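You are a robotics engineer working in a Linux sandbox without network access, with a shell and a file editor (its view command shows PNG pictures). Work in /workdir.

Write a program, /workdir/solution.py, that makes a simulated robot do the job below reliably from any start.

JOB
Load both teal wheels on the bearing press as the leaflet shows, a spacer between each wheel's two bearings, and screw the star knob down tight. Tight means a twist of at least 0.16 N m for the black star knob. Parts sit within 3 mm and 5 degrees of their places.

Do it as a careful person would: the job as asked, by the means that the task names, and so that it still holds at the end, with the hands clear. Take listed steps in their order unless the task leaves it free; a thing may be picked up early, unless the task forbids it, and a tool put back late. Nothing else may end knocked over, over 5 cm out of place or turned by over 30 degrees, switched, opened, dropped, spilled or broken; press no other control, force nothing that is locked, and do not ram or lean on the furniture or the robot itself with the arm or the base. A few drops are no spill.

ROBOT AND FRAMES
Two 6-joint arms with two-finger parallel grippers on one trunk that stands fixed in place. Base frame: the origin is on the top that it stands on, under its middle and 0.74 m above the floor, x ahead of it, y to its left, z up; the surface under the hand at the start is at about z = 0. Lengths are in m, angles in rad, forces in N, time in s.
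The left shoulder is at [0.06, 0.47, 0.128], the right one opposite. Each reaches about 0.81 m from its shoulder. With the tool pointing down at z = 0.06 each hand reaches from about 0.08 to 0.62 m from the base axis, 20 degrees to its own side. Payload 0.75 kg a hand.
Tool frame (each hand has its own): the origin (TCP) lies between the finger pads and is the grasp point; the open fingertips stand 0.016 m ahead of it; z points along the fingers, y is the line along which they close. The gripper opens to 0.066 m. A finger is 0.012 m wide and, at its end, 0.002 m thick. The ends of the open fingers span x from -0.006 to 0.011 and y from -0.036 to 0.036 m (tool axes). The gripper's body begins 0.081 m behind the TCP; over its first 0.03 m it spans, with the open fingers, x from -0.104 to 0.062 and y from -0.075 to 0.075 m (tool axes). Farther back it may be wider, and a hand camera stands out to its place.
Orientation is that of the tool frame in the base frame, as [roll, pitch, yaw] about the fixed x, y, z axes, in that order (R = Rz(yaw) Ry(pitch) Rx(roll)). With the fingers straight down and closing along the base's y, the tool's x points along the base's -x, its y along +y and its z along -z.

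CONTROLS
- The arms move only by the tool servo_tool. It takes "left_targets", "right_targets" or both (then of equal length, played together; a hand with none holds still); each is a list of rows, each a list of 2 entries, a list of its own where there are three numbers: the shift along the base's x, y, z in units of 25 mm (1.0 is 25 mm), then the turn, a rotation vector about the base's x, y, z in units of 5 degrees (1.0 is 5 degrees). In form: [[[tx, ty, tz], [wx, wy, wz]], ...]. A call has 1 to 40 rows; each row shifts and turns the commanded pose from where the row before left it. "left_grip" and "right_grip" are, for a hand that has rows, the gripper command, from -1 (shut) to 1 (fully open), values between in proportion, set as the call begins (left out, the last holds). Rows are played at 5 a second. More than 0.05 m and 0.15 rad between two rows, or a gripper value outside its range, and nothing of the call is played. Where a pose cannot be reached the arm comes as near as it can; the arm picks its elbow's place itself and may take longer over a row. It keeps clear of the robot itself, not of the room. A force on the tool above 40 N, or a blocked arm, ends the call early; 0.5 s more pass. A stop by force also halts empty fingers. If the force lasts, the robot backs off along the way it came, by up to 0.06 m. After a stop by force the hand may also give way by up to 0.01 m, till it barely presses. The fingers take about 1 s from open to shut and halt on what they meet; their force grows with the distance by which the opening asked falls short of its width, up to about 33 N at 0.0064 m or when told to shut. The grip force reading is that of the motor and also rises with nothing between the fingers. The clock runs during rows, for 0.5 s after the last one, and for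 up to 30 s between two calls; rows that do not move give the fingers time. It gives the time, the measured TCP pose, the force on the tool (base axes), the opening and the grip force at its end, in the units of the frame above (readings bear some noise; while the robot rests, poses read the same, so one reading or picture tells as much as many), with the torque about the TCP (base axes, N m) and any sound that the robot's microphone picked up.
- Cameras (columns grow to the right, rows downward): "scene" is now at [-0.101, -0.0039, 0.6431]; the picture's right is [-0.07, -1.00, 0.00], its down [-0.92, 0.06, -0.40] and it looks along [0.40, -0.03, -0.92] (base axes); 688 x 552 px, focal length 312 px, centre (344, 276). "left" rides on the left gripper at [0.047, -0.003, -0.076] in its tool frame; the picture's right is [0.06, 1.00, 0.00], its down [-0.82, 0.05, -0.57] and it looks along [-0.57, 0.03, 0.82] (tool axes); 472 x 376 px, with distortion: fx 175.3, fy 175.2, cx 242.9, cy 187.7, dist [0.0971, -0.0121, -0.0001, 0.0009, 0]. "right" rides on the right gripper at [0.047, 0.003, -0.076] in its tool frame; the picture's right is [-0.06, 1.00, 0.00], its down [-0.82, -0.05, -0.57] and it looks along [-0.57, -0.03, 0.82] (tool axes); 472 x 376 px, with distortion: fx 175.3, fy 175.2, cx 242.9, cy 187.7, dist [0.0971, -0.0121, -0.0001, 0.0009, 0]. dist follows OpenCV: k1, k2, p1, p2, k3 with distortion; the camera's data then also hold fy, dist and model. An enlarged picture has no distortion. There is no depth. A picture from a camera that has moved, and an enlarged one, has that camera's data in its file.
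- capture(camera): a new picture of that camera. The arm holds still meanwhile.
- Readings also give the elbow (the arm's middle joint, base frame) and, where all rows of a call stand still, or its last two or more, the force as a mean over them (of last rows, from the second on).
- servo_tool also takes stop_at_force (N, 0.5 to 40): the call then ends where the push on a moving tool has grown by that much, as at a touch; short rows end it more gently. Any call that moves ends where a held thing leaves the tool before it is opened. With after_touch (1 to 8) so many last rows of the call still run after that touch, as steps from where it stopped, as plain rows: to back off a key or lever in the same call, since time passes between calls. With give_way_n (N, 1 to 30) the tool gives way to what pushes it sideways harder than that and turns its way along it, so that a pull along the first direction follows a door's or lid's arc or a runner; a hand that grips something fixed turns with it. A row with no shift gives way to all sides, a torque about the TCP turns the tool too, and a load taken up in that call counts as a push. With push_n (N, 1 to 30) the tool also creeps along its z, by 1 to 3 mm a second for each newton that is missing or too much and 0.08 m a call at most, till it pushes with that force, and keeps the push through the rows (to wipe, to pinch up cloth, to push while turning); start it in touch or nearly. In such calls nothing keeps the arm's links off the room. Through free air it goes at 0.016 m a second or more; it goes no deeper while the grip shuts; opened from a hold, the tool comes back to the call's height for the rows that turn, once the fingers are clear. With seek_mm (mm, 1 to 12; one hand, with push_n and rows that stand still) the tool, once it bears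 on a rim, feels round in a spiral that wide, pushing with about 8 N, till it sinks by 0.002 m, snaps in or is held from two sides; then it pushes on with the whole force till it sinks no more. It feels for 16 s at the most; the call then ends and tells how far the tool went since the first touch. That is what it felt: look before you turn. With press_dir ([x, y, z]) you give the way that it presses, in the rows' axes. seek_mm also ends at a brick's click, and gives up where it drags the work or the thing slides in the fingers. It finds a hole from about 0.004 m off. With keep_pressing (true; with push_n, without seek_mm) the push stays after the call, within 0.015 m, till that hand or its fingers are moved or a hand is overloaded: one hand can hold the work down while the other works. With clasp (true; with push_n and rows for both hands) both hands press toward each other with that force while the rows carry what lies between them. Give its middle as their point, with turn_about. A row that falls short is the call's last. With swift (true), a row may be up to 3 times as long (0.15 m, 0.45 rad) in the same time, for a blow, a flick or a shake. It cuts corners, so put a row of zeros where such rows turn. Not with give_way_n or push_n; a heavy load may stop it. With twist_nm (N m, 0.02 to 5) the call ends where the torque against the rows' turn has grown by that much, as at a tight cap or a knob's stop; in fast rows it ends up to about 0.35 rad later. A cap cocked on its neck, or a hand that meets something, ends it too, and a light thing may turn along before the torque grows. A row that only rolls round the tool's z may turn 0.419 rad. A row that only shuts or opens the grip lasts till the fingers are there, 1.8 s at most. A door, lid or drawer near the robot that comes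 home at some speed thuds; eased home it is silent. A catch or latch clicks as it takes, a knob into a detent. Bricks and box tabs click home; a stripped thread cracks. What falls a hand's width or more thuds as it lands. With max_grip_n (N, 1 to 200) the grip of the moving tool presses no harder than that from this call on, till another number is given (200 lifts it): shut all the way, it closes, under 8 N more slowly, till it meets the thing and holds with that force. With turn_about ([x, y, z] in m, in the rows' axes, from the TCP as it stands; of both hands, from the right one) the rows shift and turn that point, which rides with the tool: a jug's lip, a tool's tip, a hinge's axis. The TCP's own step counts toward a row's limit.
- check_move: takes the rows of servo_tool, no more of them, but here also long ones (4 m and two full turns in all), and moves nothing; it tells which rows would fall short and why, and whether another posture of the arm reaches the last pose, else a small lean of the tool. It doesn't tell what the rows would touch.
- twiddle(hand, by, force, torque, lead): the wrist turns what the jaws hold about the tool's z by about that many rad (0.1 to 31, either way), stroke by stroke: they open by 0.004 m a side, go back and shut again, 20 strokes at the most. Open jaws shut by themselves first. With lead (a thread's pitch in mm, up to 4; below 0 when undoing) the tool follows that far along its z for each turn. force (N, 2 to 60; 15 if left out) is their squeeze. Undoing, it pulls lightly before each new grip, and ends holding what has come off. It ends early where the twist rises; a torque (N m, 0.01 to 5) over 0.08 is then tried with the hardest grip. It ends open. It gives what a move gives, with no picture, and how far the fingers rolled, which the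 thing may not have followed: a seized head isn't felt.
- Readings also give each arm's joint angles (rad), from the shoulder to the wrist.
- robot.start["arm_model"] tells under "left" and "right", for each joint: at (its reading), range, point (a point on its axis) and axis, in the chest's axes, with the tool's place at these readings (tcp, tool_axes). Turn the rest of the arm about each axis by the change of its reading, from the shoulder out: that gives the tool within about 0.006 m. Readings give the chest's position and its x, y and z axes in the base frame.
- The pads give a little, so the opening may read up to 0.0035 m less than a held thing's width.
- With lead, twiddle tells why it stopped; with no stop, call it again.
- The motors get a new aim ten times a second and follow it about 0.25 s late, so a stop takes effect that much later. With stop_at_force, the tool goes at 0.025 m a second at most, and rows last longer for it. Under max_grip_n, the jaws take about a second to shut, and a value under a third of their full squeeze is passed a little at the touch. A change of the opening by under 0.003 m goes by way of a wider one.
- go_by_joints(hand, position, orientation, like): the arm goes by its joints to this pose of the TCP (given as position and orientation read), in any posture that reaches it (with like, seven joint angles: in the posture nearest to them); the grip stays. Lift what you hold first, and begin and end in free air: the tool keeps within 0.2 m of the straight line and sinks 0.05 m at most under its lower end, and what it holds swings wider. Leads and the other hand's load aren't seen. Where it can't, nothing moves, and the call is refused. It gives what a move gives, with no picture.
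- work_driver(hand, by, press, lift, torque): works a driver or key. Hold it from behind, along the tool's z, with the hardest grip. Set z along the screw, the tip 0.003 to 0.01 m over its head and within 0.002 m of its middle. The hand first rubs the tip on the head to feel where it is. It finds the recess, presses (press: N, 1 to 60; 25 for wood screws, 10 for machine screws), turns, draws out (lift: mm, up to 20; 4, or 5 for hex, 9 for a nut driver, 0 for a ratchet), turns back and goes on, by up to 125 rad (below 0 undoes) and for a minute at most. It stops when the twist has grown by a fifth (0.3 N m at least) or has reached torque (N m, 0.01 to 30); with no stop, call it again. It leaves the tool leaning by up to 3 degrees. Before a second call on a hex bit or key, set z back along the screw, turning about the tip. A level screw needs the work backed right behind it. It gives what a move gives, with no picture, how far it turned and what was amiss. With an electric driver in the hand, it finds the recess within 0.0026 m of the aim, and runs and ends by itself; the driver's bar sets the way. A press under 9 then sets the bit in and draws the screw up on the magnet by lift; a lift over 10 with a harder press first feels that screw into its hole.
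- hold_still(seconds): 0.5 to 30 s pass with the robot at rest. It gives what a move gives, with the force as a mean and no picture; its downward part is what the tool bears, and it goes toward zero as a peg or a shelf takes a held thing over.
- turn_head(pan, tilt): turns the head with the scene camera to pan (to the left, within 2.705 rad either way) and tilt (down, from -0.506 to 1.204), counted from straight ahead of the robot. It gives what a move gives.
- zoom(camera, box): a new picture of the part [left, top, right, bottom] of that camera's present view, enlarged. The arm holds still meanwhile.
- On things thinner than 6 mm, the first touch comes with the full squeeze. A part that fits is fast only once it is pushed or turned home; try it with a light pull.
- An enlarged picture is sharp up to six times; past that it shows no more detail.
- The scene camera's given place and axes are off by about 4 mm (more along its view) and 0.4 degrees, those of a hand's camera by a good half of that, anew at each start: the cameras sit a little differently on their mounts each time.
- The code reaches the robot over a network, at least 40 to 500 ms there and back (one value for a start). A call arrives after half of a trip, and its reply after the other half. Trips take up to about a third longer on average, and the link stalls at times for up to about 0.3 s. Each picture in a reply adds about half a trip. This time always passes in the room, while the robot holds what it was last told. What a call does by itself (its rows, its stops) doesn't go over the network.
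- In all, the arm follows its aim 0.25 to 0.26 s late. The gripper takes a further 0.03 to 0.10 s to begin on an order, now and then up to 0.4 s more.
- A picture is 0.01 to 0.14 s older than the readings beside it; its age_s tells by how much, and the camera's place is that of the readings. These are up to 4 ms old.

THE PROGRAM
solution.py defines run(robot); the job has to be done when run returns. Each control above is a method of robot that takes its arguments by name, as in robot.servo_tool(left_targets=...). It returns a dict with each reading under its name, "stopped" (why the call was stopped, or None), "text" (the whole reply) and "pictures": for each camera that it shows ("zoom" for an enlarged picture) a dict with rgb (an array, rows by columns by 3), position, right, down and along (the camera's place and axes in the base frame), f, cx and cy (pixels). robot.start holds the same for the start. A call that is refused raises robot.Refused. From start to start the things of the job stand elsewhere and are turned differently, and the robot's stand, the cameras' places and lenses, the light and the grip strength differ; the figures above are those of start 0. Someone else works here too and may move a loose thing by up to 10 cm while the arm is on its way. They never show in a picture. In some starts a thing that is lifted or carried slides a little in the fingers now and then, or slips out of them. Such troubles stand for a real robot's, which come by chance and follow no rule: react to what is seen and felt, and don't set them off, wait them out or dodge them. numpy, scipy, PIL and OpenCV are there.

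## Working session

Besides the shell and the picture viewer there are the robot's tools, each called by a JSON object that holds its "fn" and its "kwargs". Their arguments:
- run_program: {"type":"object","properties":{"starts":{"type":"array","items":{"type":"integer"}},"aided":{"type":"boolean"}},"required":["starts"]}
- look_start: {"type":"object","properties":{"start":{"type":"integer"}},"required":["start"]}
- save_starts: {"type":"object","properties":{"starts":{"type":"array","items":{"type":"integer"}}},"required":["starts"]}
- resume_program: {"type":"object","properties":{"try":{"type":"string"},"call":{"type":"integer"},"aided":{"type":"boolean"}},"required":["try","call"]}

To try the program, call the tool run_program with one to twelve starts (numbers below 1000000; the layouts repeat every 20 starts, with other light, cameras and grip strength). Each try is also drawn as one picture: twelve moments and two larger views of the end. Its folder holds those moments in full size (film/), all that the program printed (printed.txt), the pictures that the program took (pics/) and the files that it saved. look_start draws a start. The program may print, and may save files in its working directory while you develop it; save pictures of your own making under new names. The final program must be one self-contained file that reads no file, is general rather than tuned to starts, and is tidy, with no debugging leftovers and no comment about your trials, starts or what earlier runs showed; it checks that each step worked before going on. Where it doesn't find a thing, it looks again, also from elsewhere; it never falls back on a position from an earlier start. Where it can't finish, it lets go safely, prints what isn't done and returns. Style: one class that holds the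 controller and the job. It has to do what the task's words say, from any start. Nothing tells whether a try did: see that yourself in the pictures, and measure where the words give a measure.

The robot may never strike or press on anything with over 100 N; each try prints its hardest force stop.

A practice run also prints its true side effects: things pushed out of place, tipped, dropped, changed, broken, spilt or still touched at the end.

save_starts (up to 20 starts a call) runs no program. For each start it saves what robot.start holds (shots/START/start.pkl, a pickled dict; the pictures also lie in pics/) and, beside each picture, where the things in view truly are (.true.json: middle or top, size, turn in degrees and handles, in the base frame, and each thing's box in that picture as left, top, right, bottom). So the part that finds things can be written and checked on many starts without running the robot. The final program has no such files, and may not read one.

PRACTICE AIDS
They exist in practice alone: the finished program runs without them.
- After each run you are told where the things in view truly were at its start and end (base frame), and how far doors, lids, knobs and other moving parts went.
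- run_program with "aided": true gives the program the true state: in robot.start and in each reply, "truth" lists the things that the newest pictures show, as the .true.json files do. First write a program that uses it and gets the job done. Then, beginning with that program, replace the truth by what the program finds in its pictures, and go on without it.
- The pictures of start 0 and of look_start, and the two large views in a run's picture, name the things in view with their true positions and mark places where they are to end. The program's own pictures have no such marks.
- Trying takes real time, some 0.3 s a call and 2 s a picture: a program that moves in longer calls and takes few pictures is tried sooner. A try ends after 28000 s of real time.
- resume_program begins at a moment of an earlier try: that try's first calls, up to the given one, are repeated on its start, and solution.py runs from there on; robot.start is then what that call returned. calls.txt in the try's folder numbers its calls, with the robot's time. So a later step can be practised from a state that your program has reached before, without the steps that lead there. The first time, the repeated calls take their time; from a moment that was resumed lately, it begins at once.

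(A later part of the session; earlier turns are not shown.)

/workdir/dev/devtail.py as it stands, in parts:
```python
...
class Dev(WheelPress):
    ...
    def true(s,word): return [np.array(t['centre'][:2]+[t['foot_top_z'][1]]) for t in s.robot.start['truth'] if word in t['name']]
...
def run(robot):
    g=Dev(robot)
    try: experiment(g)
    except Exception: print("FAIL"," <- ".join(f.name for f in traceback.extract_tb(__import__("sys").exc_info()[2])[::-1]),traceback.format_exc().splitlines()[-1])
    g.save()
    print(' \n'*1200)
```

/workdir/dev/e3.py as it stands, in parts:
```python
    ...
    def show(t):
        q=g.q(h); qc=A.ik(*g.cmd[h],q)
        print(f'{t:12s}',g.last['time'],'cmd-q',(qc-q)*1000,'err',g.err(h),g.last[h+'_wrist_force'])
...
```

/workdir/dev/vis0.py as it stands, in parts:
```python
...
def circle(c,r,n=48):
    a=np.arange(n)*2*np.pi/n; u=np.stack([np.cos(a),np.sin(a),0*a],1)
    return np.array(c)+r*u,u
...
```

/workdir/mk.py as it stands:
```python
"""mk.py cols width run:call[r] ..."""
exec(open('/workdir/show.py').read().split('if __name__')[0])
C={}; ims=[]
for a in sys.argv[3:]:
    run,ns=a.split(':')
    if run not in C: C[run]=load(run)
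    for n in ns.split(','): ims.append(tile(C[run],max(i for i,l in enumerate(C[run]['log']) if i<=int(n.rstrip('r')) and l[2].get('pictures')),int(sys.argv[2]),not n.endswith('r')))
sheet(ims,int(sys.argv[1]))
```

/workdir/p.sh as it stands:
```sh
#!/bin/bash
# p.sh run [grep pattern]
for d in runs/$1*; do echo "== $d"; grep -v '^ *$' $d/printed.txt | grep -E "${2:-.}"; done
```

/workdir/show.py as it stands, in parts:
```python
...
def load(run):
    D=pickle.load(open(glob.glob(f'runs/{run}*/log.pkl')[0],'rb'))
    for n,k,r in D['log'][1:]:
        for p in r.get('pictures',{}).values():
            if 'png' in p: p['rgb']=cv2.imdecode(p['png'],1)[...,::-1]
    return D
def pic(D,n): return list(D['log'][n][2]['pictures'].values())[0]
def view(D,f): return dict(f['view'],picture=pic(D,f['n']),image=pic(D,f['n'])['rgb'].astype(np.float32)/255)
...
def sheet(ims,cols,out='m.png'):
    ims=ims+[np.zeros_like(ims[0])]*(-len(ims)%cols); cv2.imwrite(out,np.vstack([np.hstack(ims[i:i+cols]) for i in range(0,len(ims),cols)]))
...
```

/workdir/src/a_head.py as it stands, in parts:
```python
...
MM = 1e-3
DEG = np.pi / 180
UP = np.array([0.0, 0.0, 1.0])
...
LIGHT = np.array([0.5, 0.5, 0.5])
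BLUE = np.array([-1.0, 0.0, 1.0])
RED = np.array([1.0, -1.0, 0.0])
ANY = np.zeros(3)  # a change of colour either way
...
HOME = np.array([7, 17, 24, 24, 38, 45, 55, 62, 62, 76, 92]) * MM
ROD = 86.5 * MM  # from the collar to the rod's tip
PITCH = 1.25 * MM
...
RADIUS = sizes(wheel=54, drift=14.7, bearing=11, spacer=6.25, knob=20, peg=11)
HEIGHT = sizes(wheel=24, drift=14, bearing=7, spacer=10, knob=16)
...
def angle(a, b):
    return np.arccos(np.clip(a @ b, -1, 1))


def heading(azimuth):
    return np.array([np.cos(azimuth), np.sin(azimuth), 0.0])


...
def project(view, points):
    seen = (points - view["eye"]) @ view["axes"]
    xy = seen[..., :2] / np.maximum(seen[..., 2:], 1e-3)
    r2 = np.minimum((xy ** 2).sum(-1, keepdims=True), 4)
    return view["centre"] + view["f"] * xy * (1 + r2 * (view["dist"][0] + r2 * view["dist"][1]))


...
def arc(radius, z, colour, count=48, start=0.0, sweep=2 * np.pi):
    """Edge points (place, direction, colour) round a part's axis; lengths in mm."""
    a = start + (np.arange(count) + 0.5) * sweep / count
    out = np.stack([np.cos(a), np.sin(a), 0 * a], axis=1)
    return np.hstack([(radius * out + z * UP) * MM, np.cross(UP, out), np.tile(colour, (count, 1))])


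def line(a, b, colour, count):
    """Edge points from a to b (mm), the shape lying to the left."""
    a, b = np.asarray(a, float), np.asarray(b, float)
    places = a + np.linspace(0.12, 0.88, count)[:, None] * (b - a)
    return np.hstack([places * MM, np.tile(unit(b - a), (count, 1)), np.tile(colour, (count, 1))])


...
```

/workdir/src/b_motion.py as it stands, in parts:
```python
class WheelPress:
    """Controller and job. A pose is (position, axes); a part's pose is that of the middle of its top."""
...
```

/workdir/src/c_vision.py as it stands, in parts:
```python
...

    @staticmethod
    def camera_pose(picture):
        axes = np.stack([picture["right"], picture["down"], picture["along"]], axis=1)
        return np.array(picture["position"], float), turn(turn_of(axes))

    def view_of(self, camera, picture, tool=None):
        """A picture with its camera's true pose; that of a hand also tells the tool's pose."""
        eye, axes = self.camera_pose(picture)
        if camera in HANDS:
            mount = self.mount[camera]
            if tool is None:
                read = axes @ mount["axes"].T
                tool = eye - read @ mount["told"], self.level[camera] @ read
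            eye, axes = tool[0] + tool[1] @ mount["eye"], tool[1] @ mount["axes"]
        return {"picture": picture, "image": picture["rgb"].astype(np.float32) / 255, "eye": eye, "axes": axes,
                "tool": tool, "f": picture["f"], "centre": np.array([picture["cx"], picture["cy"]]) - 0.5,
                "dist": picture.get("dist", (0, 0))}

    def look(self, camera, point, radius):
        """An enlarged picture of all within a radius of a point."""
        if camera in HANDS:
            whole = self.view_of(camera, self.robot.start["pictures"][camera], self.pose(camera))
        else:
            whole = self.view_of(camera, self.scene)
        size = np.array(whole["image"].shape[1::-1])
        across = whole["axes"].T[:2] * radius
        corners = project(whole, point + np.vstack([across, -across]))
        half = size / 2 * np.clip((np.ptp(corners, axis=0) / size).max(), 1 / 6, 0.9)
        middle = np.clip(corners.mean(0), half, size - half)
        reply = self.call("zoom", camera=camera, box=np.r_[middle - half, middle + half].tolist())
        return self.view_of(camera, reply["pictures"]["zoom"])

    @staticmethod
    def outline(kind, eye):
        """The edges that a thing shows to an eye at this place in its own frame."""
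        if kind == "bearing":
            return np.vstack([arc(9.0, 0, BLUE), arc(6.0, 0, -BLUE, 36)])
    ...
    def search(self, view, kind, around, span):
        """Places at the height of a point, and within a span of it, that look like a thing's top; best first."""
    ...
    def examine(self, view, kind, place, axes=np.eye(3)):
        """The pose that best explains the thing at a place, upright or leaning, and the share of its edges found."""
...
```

{"fn": "run_program", "kwargs": {"starts": [0,1,7,8], "aided": true}}

```text
start 0: the program ran to its end; ended at 481 s after 248 calls; force stops 0; side effects: none; picture: runs/032_start0/film.png
truly, at the start (base frame, m): bearing press middle [0.251, -0.02, 0.071], turned -90.0 degrees; blue sealed bearing middle [0.206, 0.11, 0.026], turned -90.0 degrees; bearing spacer middle [0.206, 0.23, 0.027], turned -90.0 degrees; teal stunt wheel middle [0.331, 0.19, 0.042], turned -90.0 degrees; blue sealed bearing middle [0.206, 0.17, 0.026], turned -90.0 degrees; red press drift middle [0.179, 0.271, 0.019], turned -61.0 degrees; blue sealed bearing middle [0.206, -0.15, 0.026], turned -90.0 degrees; bearing spacer middle [0.206, -0.27, 0.027], turned -90.0 degrees; teal stunt wheel middle [0.331, -0.23, 0.042], turned -90.0 degrees; blue sealed bearing middle [0.206, -0.21, 0.026], turned -90.0 degrees; red press drift middle [0.108, -0.29, 0.007], turned 45.0 degrees; black star knob middle [0.281, -0.34, 0.026], turned -90.0 degrees; wheel press kit board middle [0.311, -0.02, 0.018], turned -90.0 degrees; wheel press leaflet middle [0.582, -0.056, 0.133], turned -91.0 degrees; threadlock dropper middle [0.326, -0.56, 0.039], turned 90.0 degrees; purple stunt peg middle [0.416, -0.56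, 0.025], turned 90.0 degrees
truly, at the end (base frame, m): bearing press middle [0.251, -0.02, 0.071], turned -90.0 degrees; blue sealed bearing middle [0.206, 0.11, 0.026], turned -90.0 degrees; bearing spacer middle [0.098, 0.282, 0.005], turned -73.0 degrees; teal stunt wheel middle [0.331, 0.19, 0.042], turned -90.0 degrees; blue sealed bearing middle [0.221, 0.17, 0.021], turned -129.0 degrees; red press drift middle [0.183, 0.132, 0.027], turned 46.0 degrees; blue sealed bearing middle [0.244, -0.079, 0.032], turned -170.0 degrees; bearing spacer middle [0.253, -0.273, 0.018], turned 18.0 degrees; teal stunt wheel middle [0.324, -0.091, 0.033], turned 32.0 degrees; blue sealed bearing middle [0.196, -0.123, 0.016], turned -18.0 degrees; red press drift middle [0.189, -0.2, 0.024], turned 86.0 degrees; black star knob middle [0.243, -0.297, 0.02], turned 35.0 degrees; lube dropper middle [0.326, 0.51, 0.039], turned 90.0 degrees; teal stunt peg middle [0.416, 0.51, 0.025], turned 90.0 degrees; paste pot middle [0.226, 0.515, 0.021], turned -100.0 degrees; grease pot middle [0.226, -0.555, 0.023], turned -100.0 degrees
b [ 243. -297.   20.] 180 35.0
FAIL experiment <- run ValueError: min() iterable argument is empty

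start 1: the program ran to its end; ended at 58 s after 28 calls; force stops 0; side effects: none; picture: runs/032_start1/film.png
truly, at the start (base frame, m): bearing press middle [0.237, -0.008, 0.071], turned -79.0 degrees; blue sealed bearing middle [0.206, 0.11, 0.026], turned -90.0 degrees; bearing spacer middle [0.206, 0.23, 0.027], turned -90.0 degrees; teal stunt wheel middle [0.331, 0.19, 0.042], turned -90.0 degrees; blue sealed bearing middle [0.206, 0.17, 0.026], turned -90.0 degrees; red press drift middle [0.135, 0.233, 0.007], turned 144.0 degrees; blue sealed bearing middle [0.206, -0.15, 0.026], turned -90.0 degrees; bearing spacer middle [0.206, -0.27, 0.027], turned -90.0 degrees; teal stunt wheel middle [0.331, -0.23, 0.042], turned -90.0 degrees; blue sealed bearing middle [0.206, -0.21, 0.026], turned -90.0 degrees; red press drift middle [0.13, -0.175, 0.007], turned -73.0 degrees; black star knob middle [0.281, -0.34, 0.026], turned -90.0 degrees; wheel press kit board middle [0.311, -0.02, 0.018], turned -90.0 degrees; wheel press leaflet middle [0.588, -0.046, 0.133], turned -90.0 degrees
truly, at the end (base frame, m): bearing press middle [0.237, -0.008, 0.071], turned -79.0 degrees; blue sealed bearing middle [0.206, 0.11, 0.026], turned -90.0 degrees; bearing spacer middle [0.206, 0.23, 0.027], turned -90.0 degrees; teal stunt wheel middle [0.331, 0.19, 0.042], turned -90.0 degrees; blue sealed bearing middle [0.206, 0.17, 0.026], turned -90.0 degrees; red press drift middle [0.135, 0.233, 0.007], turned 144.0 degrees; blue sealed bearing middle [0.206, -0.15, 0.026], turned -90.0 degrees; bearing spacer middle [0.206, -0.27, 0.027], turned -90.0 degrees; teal stunt wheel middle [0.331, -0.23, 0.042], turned -90.0 degrees; blue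 sealed bearing middle [0.206, -0.21, 0.026], turned -90.0 degrees; red press drift middle [0.13, -0.175, 0.007], turned -73.0 degrees; black star knob middle [0.281, -0.34, 0.026], turned -90.0 degrees; wheel press kit board middle [0.311, -0.02, 0.018], turned -90.0 degrees; lube dropper middle [0.326, 0.51, 0.039], turned 90.0 degrees; teal stunt peg middle [0.416, 0.51, 0.025], turned 90.0 degrees; paste pot middle [0.226, 0.515, 0.021], turned -100.0 degrees
   tip [-2.8 -5.7] 0.13
FAIL sight_rod <- experiment <- run RuntimeError: the rod isn't to be seen

start 7: the program ran to its end; ended at 479 s after 253 calls; force stops 0; side effects: none; picture: runs/032_start7/film.png
truly, at the start (base frame, m): bearing press middle [0.297, -0.013, 0.071], turned -27.0 degrees; blue sealed bearing middle [0.244, 0.101, 0.026], turned -91.0 degrees; bearing spacer middle [0.246, 0.221, 0.027], turned -91.0 degrees; teal stunt wheel middle [0.37, 0.18, 0.042], turned -91.0 degrees; blue sealed bearing middle [0.245, 0.161, 0.026], turned -91.0 degrees; red press drift middle [0.198, 0.147, 0.019], turned 108.0 degrees; blue sealed bearing middle [0.242, -0.159, 0.026], turned -91.0 degrees; bearing spacer middle [0.241, -0.279, 0.027], turned -91.0 degrees; teal stunt wheel middle [0.366, -0.24, 0.042], turned -91.0 degrees; blue sealed bearing middle [0.241, -0.219, 0.026], turned -91.0 degrees; red press drift middle [0.334, -0.418, 0.019], turned -79.0 degrees; black star knob middle [0.315, -0.35, 0.026], turned -91.0 degrees; wheel press kit board middle [0.348, -0.03, 0.018], turned -91.0 degrees; wheel press leaflet middle [0.625, -0.011, 0.133], turned -90.0 degrees
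truly, at the end (base frame, m): bearing press middle [0.297, -0.013, 0.071], turned -27.0 degrees; blue sealed bearing middle [0.244, 0.101, 0.026], turned -91.0 degrees; bearing spacer middle [0.111, -0.057, 0.006], turned -52.0 degrees; teal stunt wheel middle [0.37, 0.18, 0.042], turned -91.0 degrees; blue sealed bearing middle [0.34, 0.093, 0.016], turned 179.0 degrees; red press drift middle [0.219, 0.138, 0.019], turned 153.0 degrees; blue sealed bearing middle [0.232, -0.143, 0.016], turned -83.0 degrees; teal stunt wheel middle [0.304, -0.128, 0.035], turned 33.0 degrees; blue sealed bearing middle [0.255, -0.103, 0.016], turned -32.0 degrees; red press drift middle [0.334, -0.418, 0.019], turned -79.0 degrees; black star knob middle [0.317, -0.192, 0.023], turned 57.0 degrees; wheel press kit board middle [0.348, -0.03, 0.018], turned -91.0 degrees; lube dropper middle [0.376, 0.51, 0.039], turned 90.0 degrees; paste pot middle [0.276, 0.515, 0.021], turned -100.0 degrees; teal stunt peg middle [0.466, 0.51, 0.025], turned 90.0 degrees; teal stunt peg middle [0.526, 0.52, 0.025], turned 90.0 degrees
249 473s] LOOK sealed [ 255. -103.   16.] 0 -32.0
[253 478s] LOOK knob [ 317. -192.   23.] 29 57.0

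start 8: the program ran to its end; ended at 581 s after 278 calls; force stops 0; side effects: none; picture: runs/032_start8/film.png
truly, at the start (base frame, m): bearing press middle [0.246, 0.012, 0.071], turned -91.0 degrees; blue sealed bearing middle [0.202, 0.143, 0.026], turned -91.0 degrees; bearing spacer middle [0.203, 0.263, 0.027], turned -91.0 degrees; teal stunt wheel middle [0.328, 0.222, 0.042], turned -91.0 degrees; blue sealed bearing middle [0.203, 0.203, 0.026], turned -91.0 degrees; red press drift middle [0.222, 0.368, 0.019], turned 151.0 degrees; blue sealed bearing middle [0.2, -0.117, 0.026], turned -91.0 degrees; bearing spacer middle [0.199, -0.237, 0.027], turned -91.0 degrees; teal stunt wheel middle [0.324, -0.198, 0.042], turned -91.0 degrees; blue sealed bearing middle [0.199, -0.177, 0.026], turned -91.0 degrees; red press drift middle [0.183, -0.347, 0.019], turned -153.0 degrees; black star knob middle [0.273, -0.308, 0.026], turned -91.0 degrees; wheel press kit board middle [0.306, 0.012, 0.018], turned -91.0 degrees; wheel press leaflet middle [0.576, 0.03, 0.133], turned -90.0 degrees; threadlock dropper middle [0.326, -0.51, 0.039], turned 90.0 degrees; grease pot middle [0.226, -0.505, 0.023], turned -100.0 degrees
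truly, at the end (base frame, m): bearing press middle [0.246, 0.012, 0.071], turned -91.0 degrees; blue sealed bearing middle [0.241, 0.117, 0.016], turned 124.0 degrees; bearing spacer middle [0.238, 0.14, 0.017], turned -140.0 degrees; teal stunt wheel middle [0.284, 0.064, 0.04], turned 138.0 degrees; blue sealed bearing middle [0.218, 0.147, 0.021], turned -134.0 degrees; red press drift middle [0.239, 0.267, 0.019], turned 56.0 degrees; blue sealed bearing middle [0.2, -0.117, 0.026], turned -91.0 degrees; bearing spacer middle [0.208, -0.207, 0.017], turned -46.0 degrees; teal stunt wheel middle [0.324, -0.198, 0.042], turned -90.0 degrees; blue sealed bearing middle [0.26, -0.076, 0.016], turned -145.0 degrees; red press drift middle [0.188, -0.327, 0.027], turned -53.0 degrees; black star knob middle [0.268, -0.237, 0.02], turned -31.0 degrees; lube dropper middle [0.326, 0.56, 0.039], turned 90.0 degrees; teal stunt peg middle [0.416, 0.56, 0.025], turned 90.0 degrees; paste pot middle [0.226, 0.565, 0.021], turned -100.0 degrees; grease pot middle [0.226, -0.505, 0.023], turned -100.0 degrees
ob [ 268. -237.   20.] 0 -31.0
FAIL experiment <- run ValueError: min() iterable argument is empty
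```

```bash
cd /workdir && ./p.sh 032 'LOOK|ERR|TROUBLE|survey|STOP'; cat show.py; python3 - <<'E'
import pickle,subprocess
a=[]
for s in (0,7,8):
    L=pickle.load(open(f'/workdir/runs/032_start{s}/log.pkl','rb'))['log']
    a.append(f'032_start{s}:'+','.join(f'{i}r' for i,l in enumerate(L) if 'true' in l[2]))
subprocess.run(['python3','mk.py','7','260']+a)
E
```

```text
== runs/032_start0
[13 21s] survey [254.1  -21.16  42.5 ] wh[ 338 -234] wh[336 192] dr[184 275] dr[ 109 -292] be[210 171] be[ 211 -154] be[210 109] be[ 211 -215] sp[ 212 -275] sp[209 231] kn[ 290 -348]
[213 416s] survey [254.25 -20.88  42.5 ] wh[336 192] wh[318 -90] dr[ 196 -206] be[ 196 -124] be[210 109] be[253 -82] kn[ 245 -299]
[217 431s] LOOK spacer [ 98. 282.   5.] 180 -73.0
[221 438s] LOOK sealed [221. 170.  21.] 36 -129.0
[225 443s] LOOK drift [183. 132.  27.] 90 46.0
[230 454s] LOOK sealed [244. -79.  32.] 180 -170.0
[233 459s] LOOK spacer [ 253. -273.   18.] 90 18.0
[237 465s] LOOK stunt [324. -91.  33.] 12 32.0
[240 470s] LOOK sealed [ 196. -123.   16.] 0 -18.0
[244 475s] LOOK drift [ 189. -200.   24.] 24 86.0
[248 480s] LOOK knob [ 243. -297.   20.] 180 35.0
== runs/032_start1
[13 21s] survey [238.62  -6.08  42.5 ] wh[ 334 -226] wh[334 192] dr[ 132 -170] dr[135 231] be[209 172] be[ 211 -207] be[210 112] be[ 211 -147] sp[ 211 -267] sp[209 232] kn[ 288 -338]
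== runs/032_start7
[13 22s] survey [296.8 -11.4  42.5] wh[ 368 -240] wh[372 180] dr[202 149] dr[ 340 -420] be[247 162] be[247 101] be[ 244 -218] be[ 244 -158] sp[ 243 -278] sp[248 221] kn[ 319 -350]
[168 327s] ERR drift the drift doesn't show where it should be
[220 417s] survey [296.8 -11.4  42.5] wh[372 180] wh[ 300 -124] dr[224 139] dr[ 340 -420] be[335  92] be[247 101] be[ 229 -140] kn[ 316 -187]
[224 432s] LOOK spacer [111. -57.   6.] 90 -52.0
[229 443s] LOOK sealed [340.  93.  16.] 0 179.0
[233 449s] LOOK drift [219. 138.  19.] 0 153.0
[238 459s] LOOK sealed [ 232. -143.   16.] 0 -83.0
[242 464s] LOOK spacer [ 302. -102.   17.] 0 -24.0
[246 469s] LOOK stunt [ 304. -128.   35.] 10 33.0
[249 473s] LOOK sealed [ 255. -103.   16.] 0 -32.0
[253 478s] LOOK knob [ 317. -192.   23.] 29 57.0
== runs/032_start8
[13 22s] survey [245.57   9.96  42.5 ] wh[ 322 -200] wh[330 216] dr[230 365] dr[ 184 -348] be[207 199] be[ 200 -178] be[206 139] be[ 201 -118] sp[ 199 -237] sp[207 258] kn[ 274 -309] kn[ 429 -490] kn[28 33]
[242 498s] survey [246.    9.   42.5] wh[ 322 -200] wh[284  62] dr[246 264] be[ 201 -118] be[239 112] be[255 -76] sp[236 134] sp[ 204 -204] kn[ 265 -236] kn[217 142] kn[ 182 -314]
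[246 525s] LOOK sealed [241. 117.  16.] 180 124.0
[250 531s] LOOK spacer [238. 140.  17.] 0 -140.0
[254 538s] LOOK stunt [284.  64.  40.] 0 138.0
[257 542s] LOOK sealed [218. 147.  21.] 33 -134.0
[261 549s] LOOK drift [239. 267.  19.] 0 56.0
[266 559s] LOOK spacer [ 208. -207.   17.] 0 -46.0
[270 566s] LOOK sealed [260. -76.  16.] 0 -145.0
[274 573s] LOOK drift [ 188. -327.   27.] 90 -53.0
[278 580s] LOOK knob [ 268. -237.   20.] 0 -31.0
"""show.py run cols width sel...   sel: tag or call number or a-b"""
import sys
src=''.join(open(f).read() for f in sorted(__import__('glob').glob('src/[a-y]_*.py'))); exec(src)
import pickle,glob
def load(run):
    D=pickle.load(open(glob.glob(f'runs/{run}*/log.pkl')[0],'rb'))
    for n,k,r in D['log'][1:]:
        for p in r.get('pictures',{}).values():
            if 'png' in p: p['rgb']=cv2.imdecode(p['png'],1)[...,::-1]
    return D
def pic(D,n): return list(D['log'][n][2]['pictures'].values())[0]
def view(D,f): return dict(f['view'],picture=pic(D,f['n']),image=pic(D,f['n'])['rgb'].astype(np.float32)/255)
def dots(im,v,shape,p,A,col,sc):
    E=WheelPress.outline(shape,A.T@(v['eye']-p)) if isinstance(shape,str) else shape
    for q in project(v,p+E[:,:3]@A.T): cv2.circle(im,tuple(np.round(((q+.5)*sc-.5)*16).astype(int)),14,col,-1,cv2.LINE_AA,4)
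def tile(D,n,w,over=True,fits=None):
    im=np.ascontiguousarray(pic(D,n)['rgb'][...,::-1]); sc=w/im.shape[1]; im=cv2.resize(im,(w,int(w*.8)),interpolation=cv2.INTER_CUBIC if sc>1 else cv2.INTER_AREA); txt=''
    for f in (D['fits'] if fits is None else fits):
        if f['n']==n and over:
            dots(im,f['view'],f['shape'],f['out'][0],f['out'][1],(0,255,0) if f['out'][2]>.5 else (255,0,255),sc); txt+=' %.2f'%f['out'][2]
    cv2.putText(im,f"{n} {D['log'][n][2].get('tag')}{txt[-25:]}",(3,13),0,.45,(0,255,255),1,cv2.LINE_AA); return im
def sheet(ims,cols,out='m.png'):
    ims=ims+[np.zeros_like(ims[0])]*(-len(ims)%cols); cv2.imwrite(out,np.vstack([np.hstack(ims[i:i+cols]) for i in range(0,len(ims),cols)]))
def select(D,sel):
    N=[i for i,(n,k,r) in enumerate(D['log']) if i and r.get('pictures')]; out=[]
    for s in sel:
        if s[0].isdigit(): a=s.split('-'); out+=[i for i in N if int(a[0])<=i<=int(a[-1])]
        else: out+=[i for i in N if s in str(D['log'][i][2].get('tag'))]
    return out
if __name__=='__main__':
    D=load(sys.argv[1]); sel=sys.argv[4:]; over='raw' not in sel
    sheet([tile(D,n,int(sys.argv[3]),over) for n in select(D,[s for s in sel if s!='raw'])],int(sys.argv[2]))
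```

View /workdir/m.png

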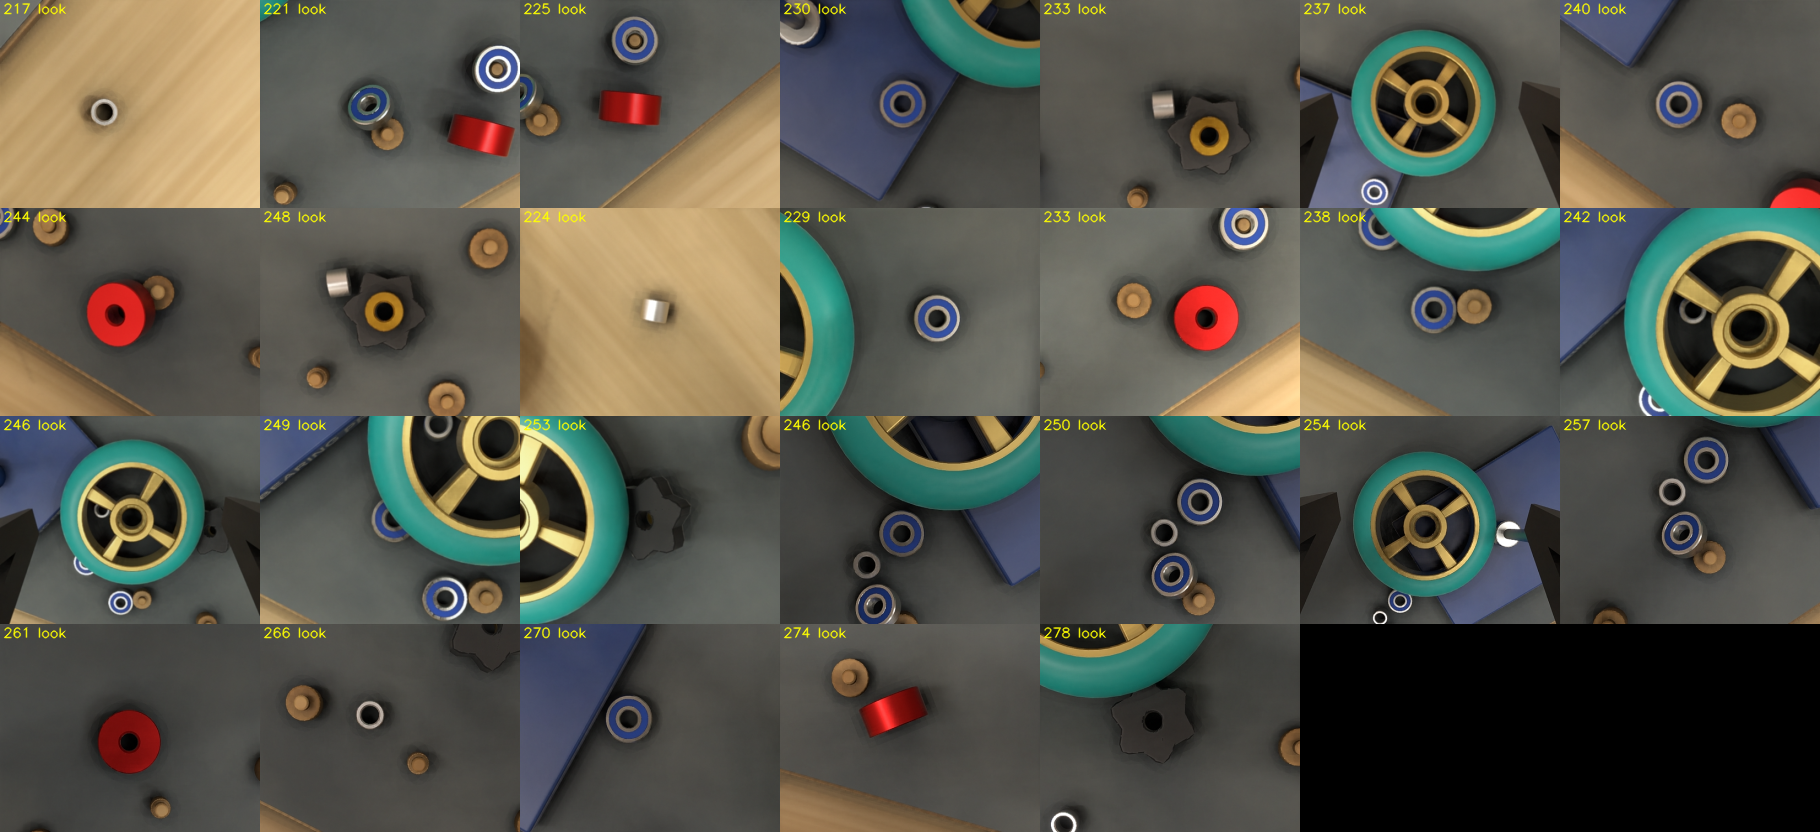

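```bash
cd /workdir && ./p.sh 032_start1; python3 show.py 032_start1 3 470 14-28; ./p.sh 032_start7 | sed -n '/--- drift/,/ERR/p' | tail -8
```

```text
== runs/032_start1
[13 21s] survey [238.62  -6.08  42.5 ] wh[ 334 -226] wh[334 192] dr[ 132 -170] dr[135 231] be[209 172] be[ 211 -207] be[210 112] be[ 211 -147] sp[ 211 -267] sp[209 232] kn[ 288 -338]
[17 38s]   tip [-11.   -5.2] 0.61
[20 42s]   tip [-10.1  -6.8] 0.65
[20 42s] left rod [243.34 -10.55 133.66] [-4.13  7.06  0.01]
[25 53s]   tip [ 1.  -3.4] 0.77
[28 57s]   tip [-2.8 -5.7] 0.13
FAIL sight_rod <- experiment <- run RuntimeError: the rod isn't to be seen
[135 263s] --- knob right [ 319.53 -350.57   32.  ] tilt [-1.14 -0.08]
[142 278s]   examine knob [ 316.91 -346.06   33.75] tilt [1.17 6.13] 0.70
[149 290s]   down [-0.97  0.8   0.71] az 272
[152 294s] held [ 1.35 -0.02 -1.11] [-0.8   0.09] 34.1
[157 306s] DROP knob [ 319.81 -180.58  209.86]
[157 306s] --- drift right [ 340.13 -420.23   22.  ] tilt [-2.6   1.88]
[161 314s]   examine drift [ 334.85 -415.12   21.35] tilt [-20.14  -1.08] 0.69
[168 327s] ERR drift the drift doesn't show where it should be
```

View /workdir/m.png

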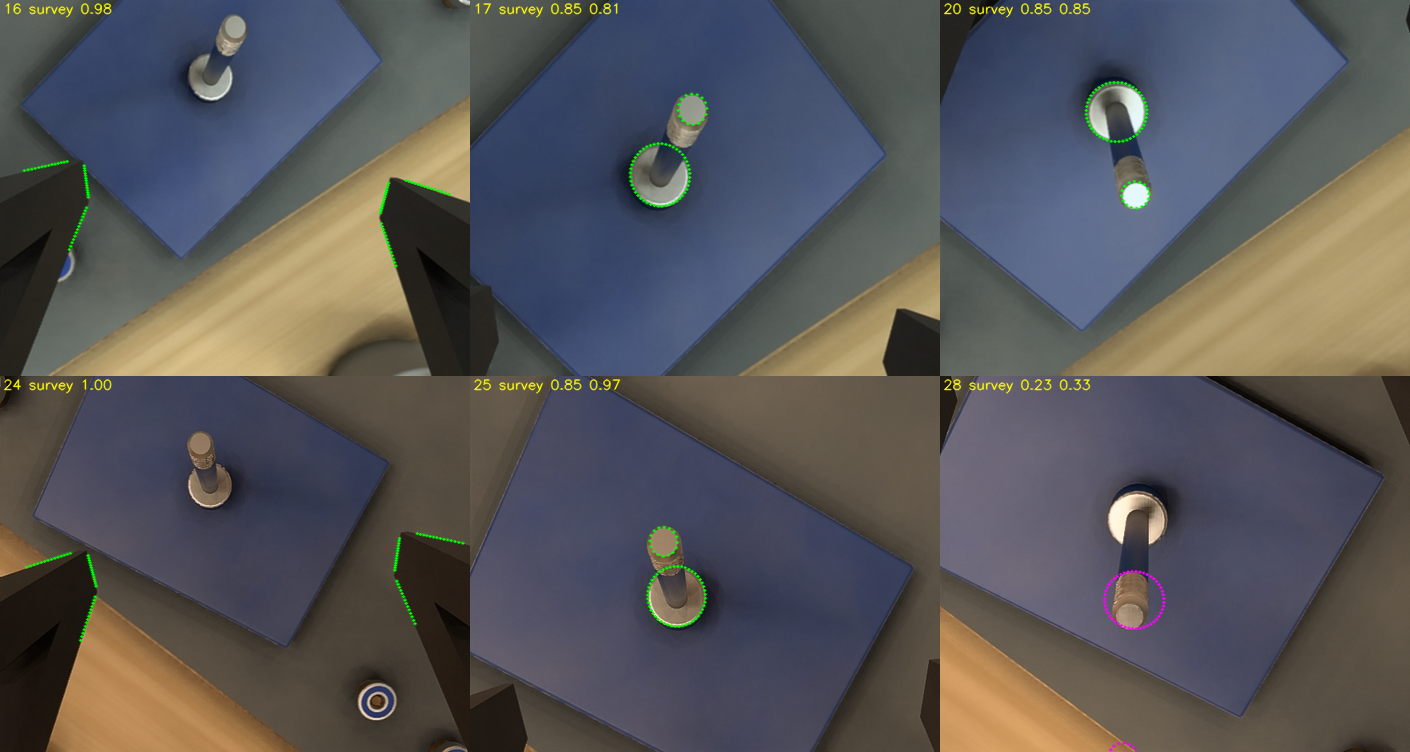

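```bash
cd /workdir && python3 mk.py 4 420 032_start7:161,161r,168,168r; cat t18.py
```

```text
exec(open('/workdir/show.py').read().split('if __name__')[0])
import time
np.set_printoptions(precision=1,suppress=True,linewidth=200)
g=WheelPress.__new__(WheelPress); ims=[]
def test(D,n,kind,guess):
    f=[f for f in D['fits'] if f['n']==n]
    if f: v=view(D,f[0])
    else:
        g.__dict__.update(pickle.loads(D['log'][n][2]['snap'])); v=g.view_of(D['log'][n][1]['camera'],pic(D,n))
    t=time.time(); guess=np.array(guess)*MM; hits=[]
    for top in (guess[2], *(FLOORS[:3] + HEIGHT[kind])):
        around=at_height(np.array([-.1,0,.643]),guess,top); hits+=[(s/(1+(np.linalg.norm(p-around)/.025)**2),p,s) for p,s in g.search(v,kind,around,.03)]
    hits.sort(key=lambda h:-h[0]); p=hits[0][1] if hits else guess
    o=g.examine(v,kind,p); print(n,kind,[round(float(h[2]),2) for h in hits[:3]],o[0]*1000,o[1][:2,2]/DEG,'%.2f %.1fs'%(o[2],time.time()-t))
    ims.append(tile(D,n,380,True,[dict(n=n,view=v,shape=kind,out=o)]))
D=load('025_start0')
for n in(378,404): test(D,n,'knob',[285,-345,32])
test(D,35,'bearing',[204,-210,29])
D=load('025_start103'); test(D,[f['n'] for f in D['fits'] if isinstance(f['shape'],str) and f['shape']=='knob'][-1],'knob',[285,-345,32])
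D=load('025_start104'); test(D,335,'wheel',[312,-240,52]); test(D,335,'knob',[298,-335,32])
D=load('025_start106'); test(D,326,'wheel',[248,162,52])
n=[f['n'] for f in D['fits'] if isinstance(f['shape'],str) and f['shape']=='drift' and f['view']['tool'] is not None][0]; test(D,n,'drift',[128,0,22])
sheet(ims,4)
for run in ['015_start%d'%i for i in range(101,111)]:
    D=load(run); F=[f for f in D['fits'] if isinstance(f['shape'],str) and f['shape']=='knob']
    for i,(nm,k,r) in enumerate(D['log'][:16]):
        if nm=='zoom' and k['camera']=='scene':
            v=g.view_of('scene',pic(D,i))
            for p,s in g.search(v,'knob',np.array([.3,-.32,.032]),.06)[:1]:
                if s>.3: o=g.examine(v,'knob',p); print(run,i,'%.2f'%s,o[0]*1000,o[1][:2,2]/DEG,'%.2f'%o[2])
```

View /workdir/m.png

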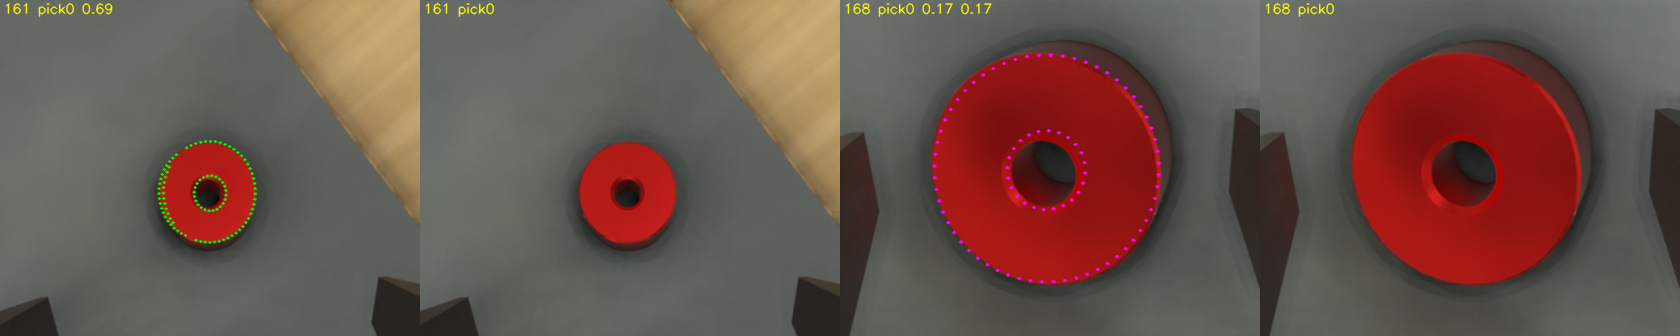

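```bash
cd /workdir && ls runs | tr '\n' ' ' && cat > t20.py <<'E'
# build data set of hand looks: (view, kind, place guess, true tilt)
exec(open('/workdir/show.py').read().split('if __name__')[0])
import json,os
g=WheelPress.__new__(WheelPress); S=[]
NAMES={'drift':'drift','knob':'knob','bearing':'sealed','spacer':'spacer','wheel':'stunt wheel'}
for d in sorted(glob.glob('runs/0[1-9]*')):
    run=d[5:]
    if not os.path.exists(d+'/log.pkl') or int(run[:3])<15: continue
    try: D=load(run)
    except Exception as e: print(run,'x'); continue
    lay=int(run.split('start')[1].split('_')[0])%20
    T=json.load(open(f'shots/{lay}/pics/000_scene.true.json'))
    if not isinstance(T,list): T=T['things']
    seen=set()
    for f in D['fits']:
        if isinstance(f['shape'],str) and f['view'].get('tool') is not None and f['shape'] in('drift','knob') and isinstance(f['k'],dict) and f['k'].get('tilt',0)>=10 and f['n'] not in seen:
            seen.add(f['n']); p=f['out'][0]
            c=[t for t in T if NAMES[f['shape']] in t['name'] and np.linalg.norm((np.array(t['centre'])-p)[:2])<.025 and abs(t['centre'][2]-p[2])<.03]
            if not c: continue
            v=view(D,f); v['image']=pic(D,f['n'])['rgb']; v.pop('picture')
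            S.append(dict(id=f'{run}:{f["n"]}',view=v,kind=f['shape'],place=p,tilt=c[0]['tilt'],true=c[0]['centre']))
    for i,(n,k,r) in enumerate(D['log']):
        if 'true' in r:
            g.__dict__.update(pickle.loads(r['snap'])); v=g.view_of(k['camera'],pic(D,i)); v['image']=pic(D,i)['rgb']; v.pop('picture'); t=r['true']
            kind=[a for a,b in NAMES.items() if b in t['name']][0]
            S.append(dict(id=f'{run}:{i}',view=v,kind=kind,place=np.array(t['centre'])+HEIGHT[kind]/2*UP,tilt=t['tilt'],true=t['centre'],drop=True))
pickle.dump(S,open('looks.pkl','wb'))
from collections import Counter
print(Counter((s['kind'],s['tilt']) for s in S))
E
python3 t20.py
```

```text
001_start0 003_start0 004_start0 005_start0 006_start0 006_start20 006_start40 007_start0 008_start0 008_start20 009_start0 009_start20 010_start0 010_start20 011_start0 012_start0 013_start0 014_start0 015_start101 015_start102 015_start103 015_start104 015_start105 015_start106 015_start107 015_start108 015_start109 015_start110 016_start0 016_start101 016_start103 017_start0 018_start0 019_start0 020_start0 020_start103 021_start0 022_start0 023_start0 023_start104 023_start106 023_start109 024_start0 025_start0 025_start103 025_start104 025_start106 026_start0 027_start0 028_start0 029_start0 030_start122 030_start124 030_start125 030_start129 030_start130 030_start131 030_start134 030_start137 030_start138 030_start139 031_start142 031_start144 031_start154 031_start157 032_start0 032_start1 032_start7 032_start8 Counter({('drift', 0): 22, ('knob', 0): 19, ('bearing', 0): 5, ('spacer', 0): 3, ('drift', 46): 2, ('drift', 40): 2, ('drift', 90): 2, ('bearing', 180): 2, ('spacer', 90): 2, ('drift', 29): 1, ('knob', 25): 1, ('knob', 14): 1, ('spacer', 180): 1, ('bearing', 36): 1, ('wheel',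 12): 1, ('drift', 24): 1, ('knob', 180): 1, ('wheel', 10): 1, ('knob', 29): 1, ('wheel', 0): 1, ('bearing', 33): 1})
```

```bash
cd /workdir && python3 - <<'E'
s=open('src/c_vision.py').read()
a=s.index('    @staticmethod\n    def outline'); b=s.index('    @staticmethod\n    def find_edges')
s=s[:a]+'''    @staticmethod
    def outline(kind, eye):
        """The edges that a thing shows to an eye at this place in its own frame."""
        if kind == "collar":
            return arc(10.5, -0.2, -BLUE)
        if kind in ROLLERS and abs(eye[2] + HEIGHT[kind] / 2) < 0.55 * np.linalg.norm(eye[:2]):
            radius, height = RADIUS[kind] / MM, HEIGHT[kind] / MM
            half = np.arccos(RADIUS[kind] / np.linalg.norm(eye[:2]))
            first = np.arctan2(eye[1], eye[0]) - half
            flanks = [radius * heading(a) for a in (first, first + 2 * half)]
            return np.vstack([line(flank, flank - height * UP, ANY, 12) for flank in flanks]
                             + [arc(radius, z, ANY, 18, first, 2 * half) for z in (0, -height)])
        if kind == "bearing":
            return np.vstack([arc(9.0, 0, BLUE), arc(6.0, 0, -BLUE, 36)])
        if kind == "spacer":
            return np.vstack([arc(6.25, -0.15, LIGHT), arc(4.45, -0.25, -LIGHT, 32)])
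        if kind == "wheel":
            return np.vstack([arc(40.0, -0.4, RED, 64), arc(16.0, 0, LIGHT, 32)])
        if kind == "drift":
            top, hole, depth, colour = arc(14.7, -0.2, RED, 60), arc(5.1, 0, ANY, 24), 13.6 * MM, RED
        else:
            star = [radius * heading((60 * lobe + a) * DEG)
                    for lobe in range(6) for radius, a in ((19.2, 0), (18.1, 9), (14.7, 30), (18.1, 51))]
            top = np.vstack([line(p, q, ANY, round(np.linalg.norm(q - p) / 1.6)) for p, q in zip(star, star[1:] + star[:1])])
            hole, depth, colour = arc(4.6, 0, -LIGHT, 24), 10.7 * MM, -LIGHT
        # Where a side shows, the outline runs along its foot, and its top edge lies within the shape.
        side = ((eye - top[:, :3]) * np.cross(top[:, 3:6], UP)).sum(1) > 0
        foot, brow = top[side], top[side]
        foot[:, 2] -= depth
        foot[:, 6:], brow[:, 6:] = colour, ANY
        seen = foot[:, :3] + (eye - foot[:, :3]) * depth / (eye[2] + depth)
        rim = top[:, :2].astype(np.float32) * 1000
        clear = np.array([cv2.pointPolygonTest(rim, tuple(p[:2] * 1000), True) for p in seen])
        return np.vstack([top[~side], foot[clear < 0], brow[clear < -1], hole])

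'''+s[b:]
open('src/c_vision.py','w').write(s)
s=open('src/a_head.py').read()
s=s.replace('''ROD = 86.5''','''ROLLERS = ("bearing", "spacer", "drift")  # these may come to lie on their side
ROD = 86.5''',1)
open('src/a_head.py','w').write(s)
E
cat > t21.py <<'E'
"""t21.py kinds [all]"""
exec(open('/workdir/show.py').read().split('if __name__')[0])
import time
np.set_printoptions(precision=1,suppress=True,linewidth=200)
g=WheelPress.__new__(WheelPress); S=pickle.load(open('looks.pkl','rb')); ims=[]; bad=0;n=0; sh=[]
rng=np.random.default_rng(0); T=0
for s in S:
    if s['kind'] not in sys.argv[1]: continue
    v=dict(s['view'],image=s['view']['image'].astype(np.float32)/255); kind=s['kind']
    t=time.time(); guess=s['place']+rng.normal(0,.002,3)
    hits=g.search(v,kind,guess,.02); p=hits[0][0] if hits else guess
    o=g.examine(v,kind,p); T+=time.time()-t
    tilt=angle(o[1][:,2],UP)/DEG; true=s['tilt']%180; n+=1
    wrong=abs(tilt-true)>8 or o[2]<.55; bad+=wrong; sh.append(o[2])
    if wrong or 'all' in sys.argv or ('drop' in sys.argv and s.get('drop')):
        print(s['id'],kind,'true',true,'got %.0f'%tilt,'%.2f'%o[2],'hit %.2f'%(hits[0][1] if hits else 0),(o[0]-o[1][:,2]*HEIGHT[kind]/2-s['true'])*1000,'WRONG'*int(wrong))
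        c=project(v,o[0]); r=1.7*RADIUS[kind]*v['f']/np.linalg.norm(v['eye']-o[0]); sc=110/r
        im=cv2.warpAffine(s['view']['image'][...,::-1],np.array([[sc,0,110-sc*c[0]],[0,sc,110-sc*c[1]]]),(220,220),flags=cv2.INTER_CUBIC)
        for q in project(v,o[0]+g.outline(kind,o[1].T@(v['eye']-o[0]))[:,:3]@o[1].T): cv2.circle(im,tuple(np.round(((q-c)*sc+110)*16).astype(int)),12,(255,0,255) if wrong else (0,255,0),-1,cv2.LINE_AA,4)
        cv2.putText(im,s['id'].replace('start','')+' %d/%.0f'%(true,tilt),(2,12),0,.42,(0,255,255),1,cv2.LINE_AA); ims.append(im)
print(bad,'of',n,'share %.2f min %.2f'%(np.mean(sh),min(sh)),'%.1fs each'%(T/n))
if ims: sheet(ims,min(8,len(ims)))
E
python3 t21.py drift,knob
```

```text
023_start106:158 drift true 46 got 8 0.30 hit 0.97 [-0.5 -5.7  5.3] WRONG
031_start142:473 knob true 0 got 9 0.74 hit 0.21 [-0.1  1.3  1.3] WRONG
031_start154:245 drift true 40 got 32 0.77 hit 1.14 [13.1  9.3  0.2] WRONG
032_start0:225 drift true 90 got 17 0.25 hit 0.73 [  4.1   9.5 -10.7] WRONG
032_start0:248 knob true 0 got 15 0.58 hit 0.37 [0.6 0.7 3.9] WRONG
032_start7:161 drift true 0 got 21 0.66 hit 1.34 [ 3.3  3.  -4.2] WRONG
032_start8:274 drift true 90 got 38 0.21 hit 0.84 [  6.4  12.5 -10.2] WRONG
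7 of 53 share 0.76 min 0.21 1.1s each
```

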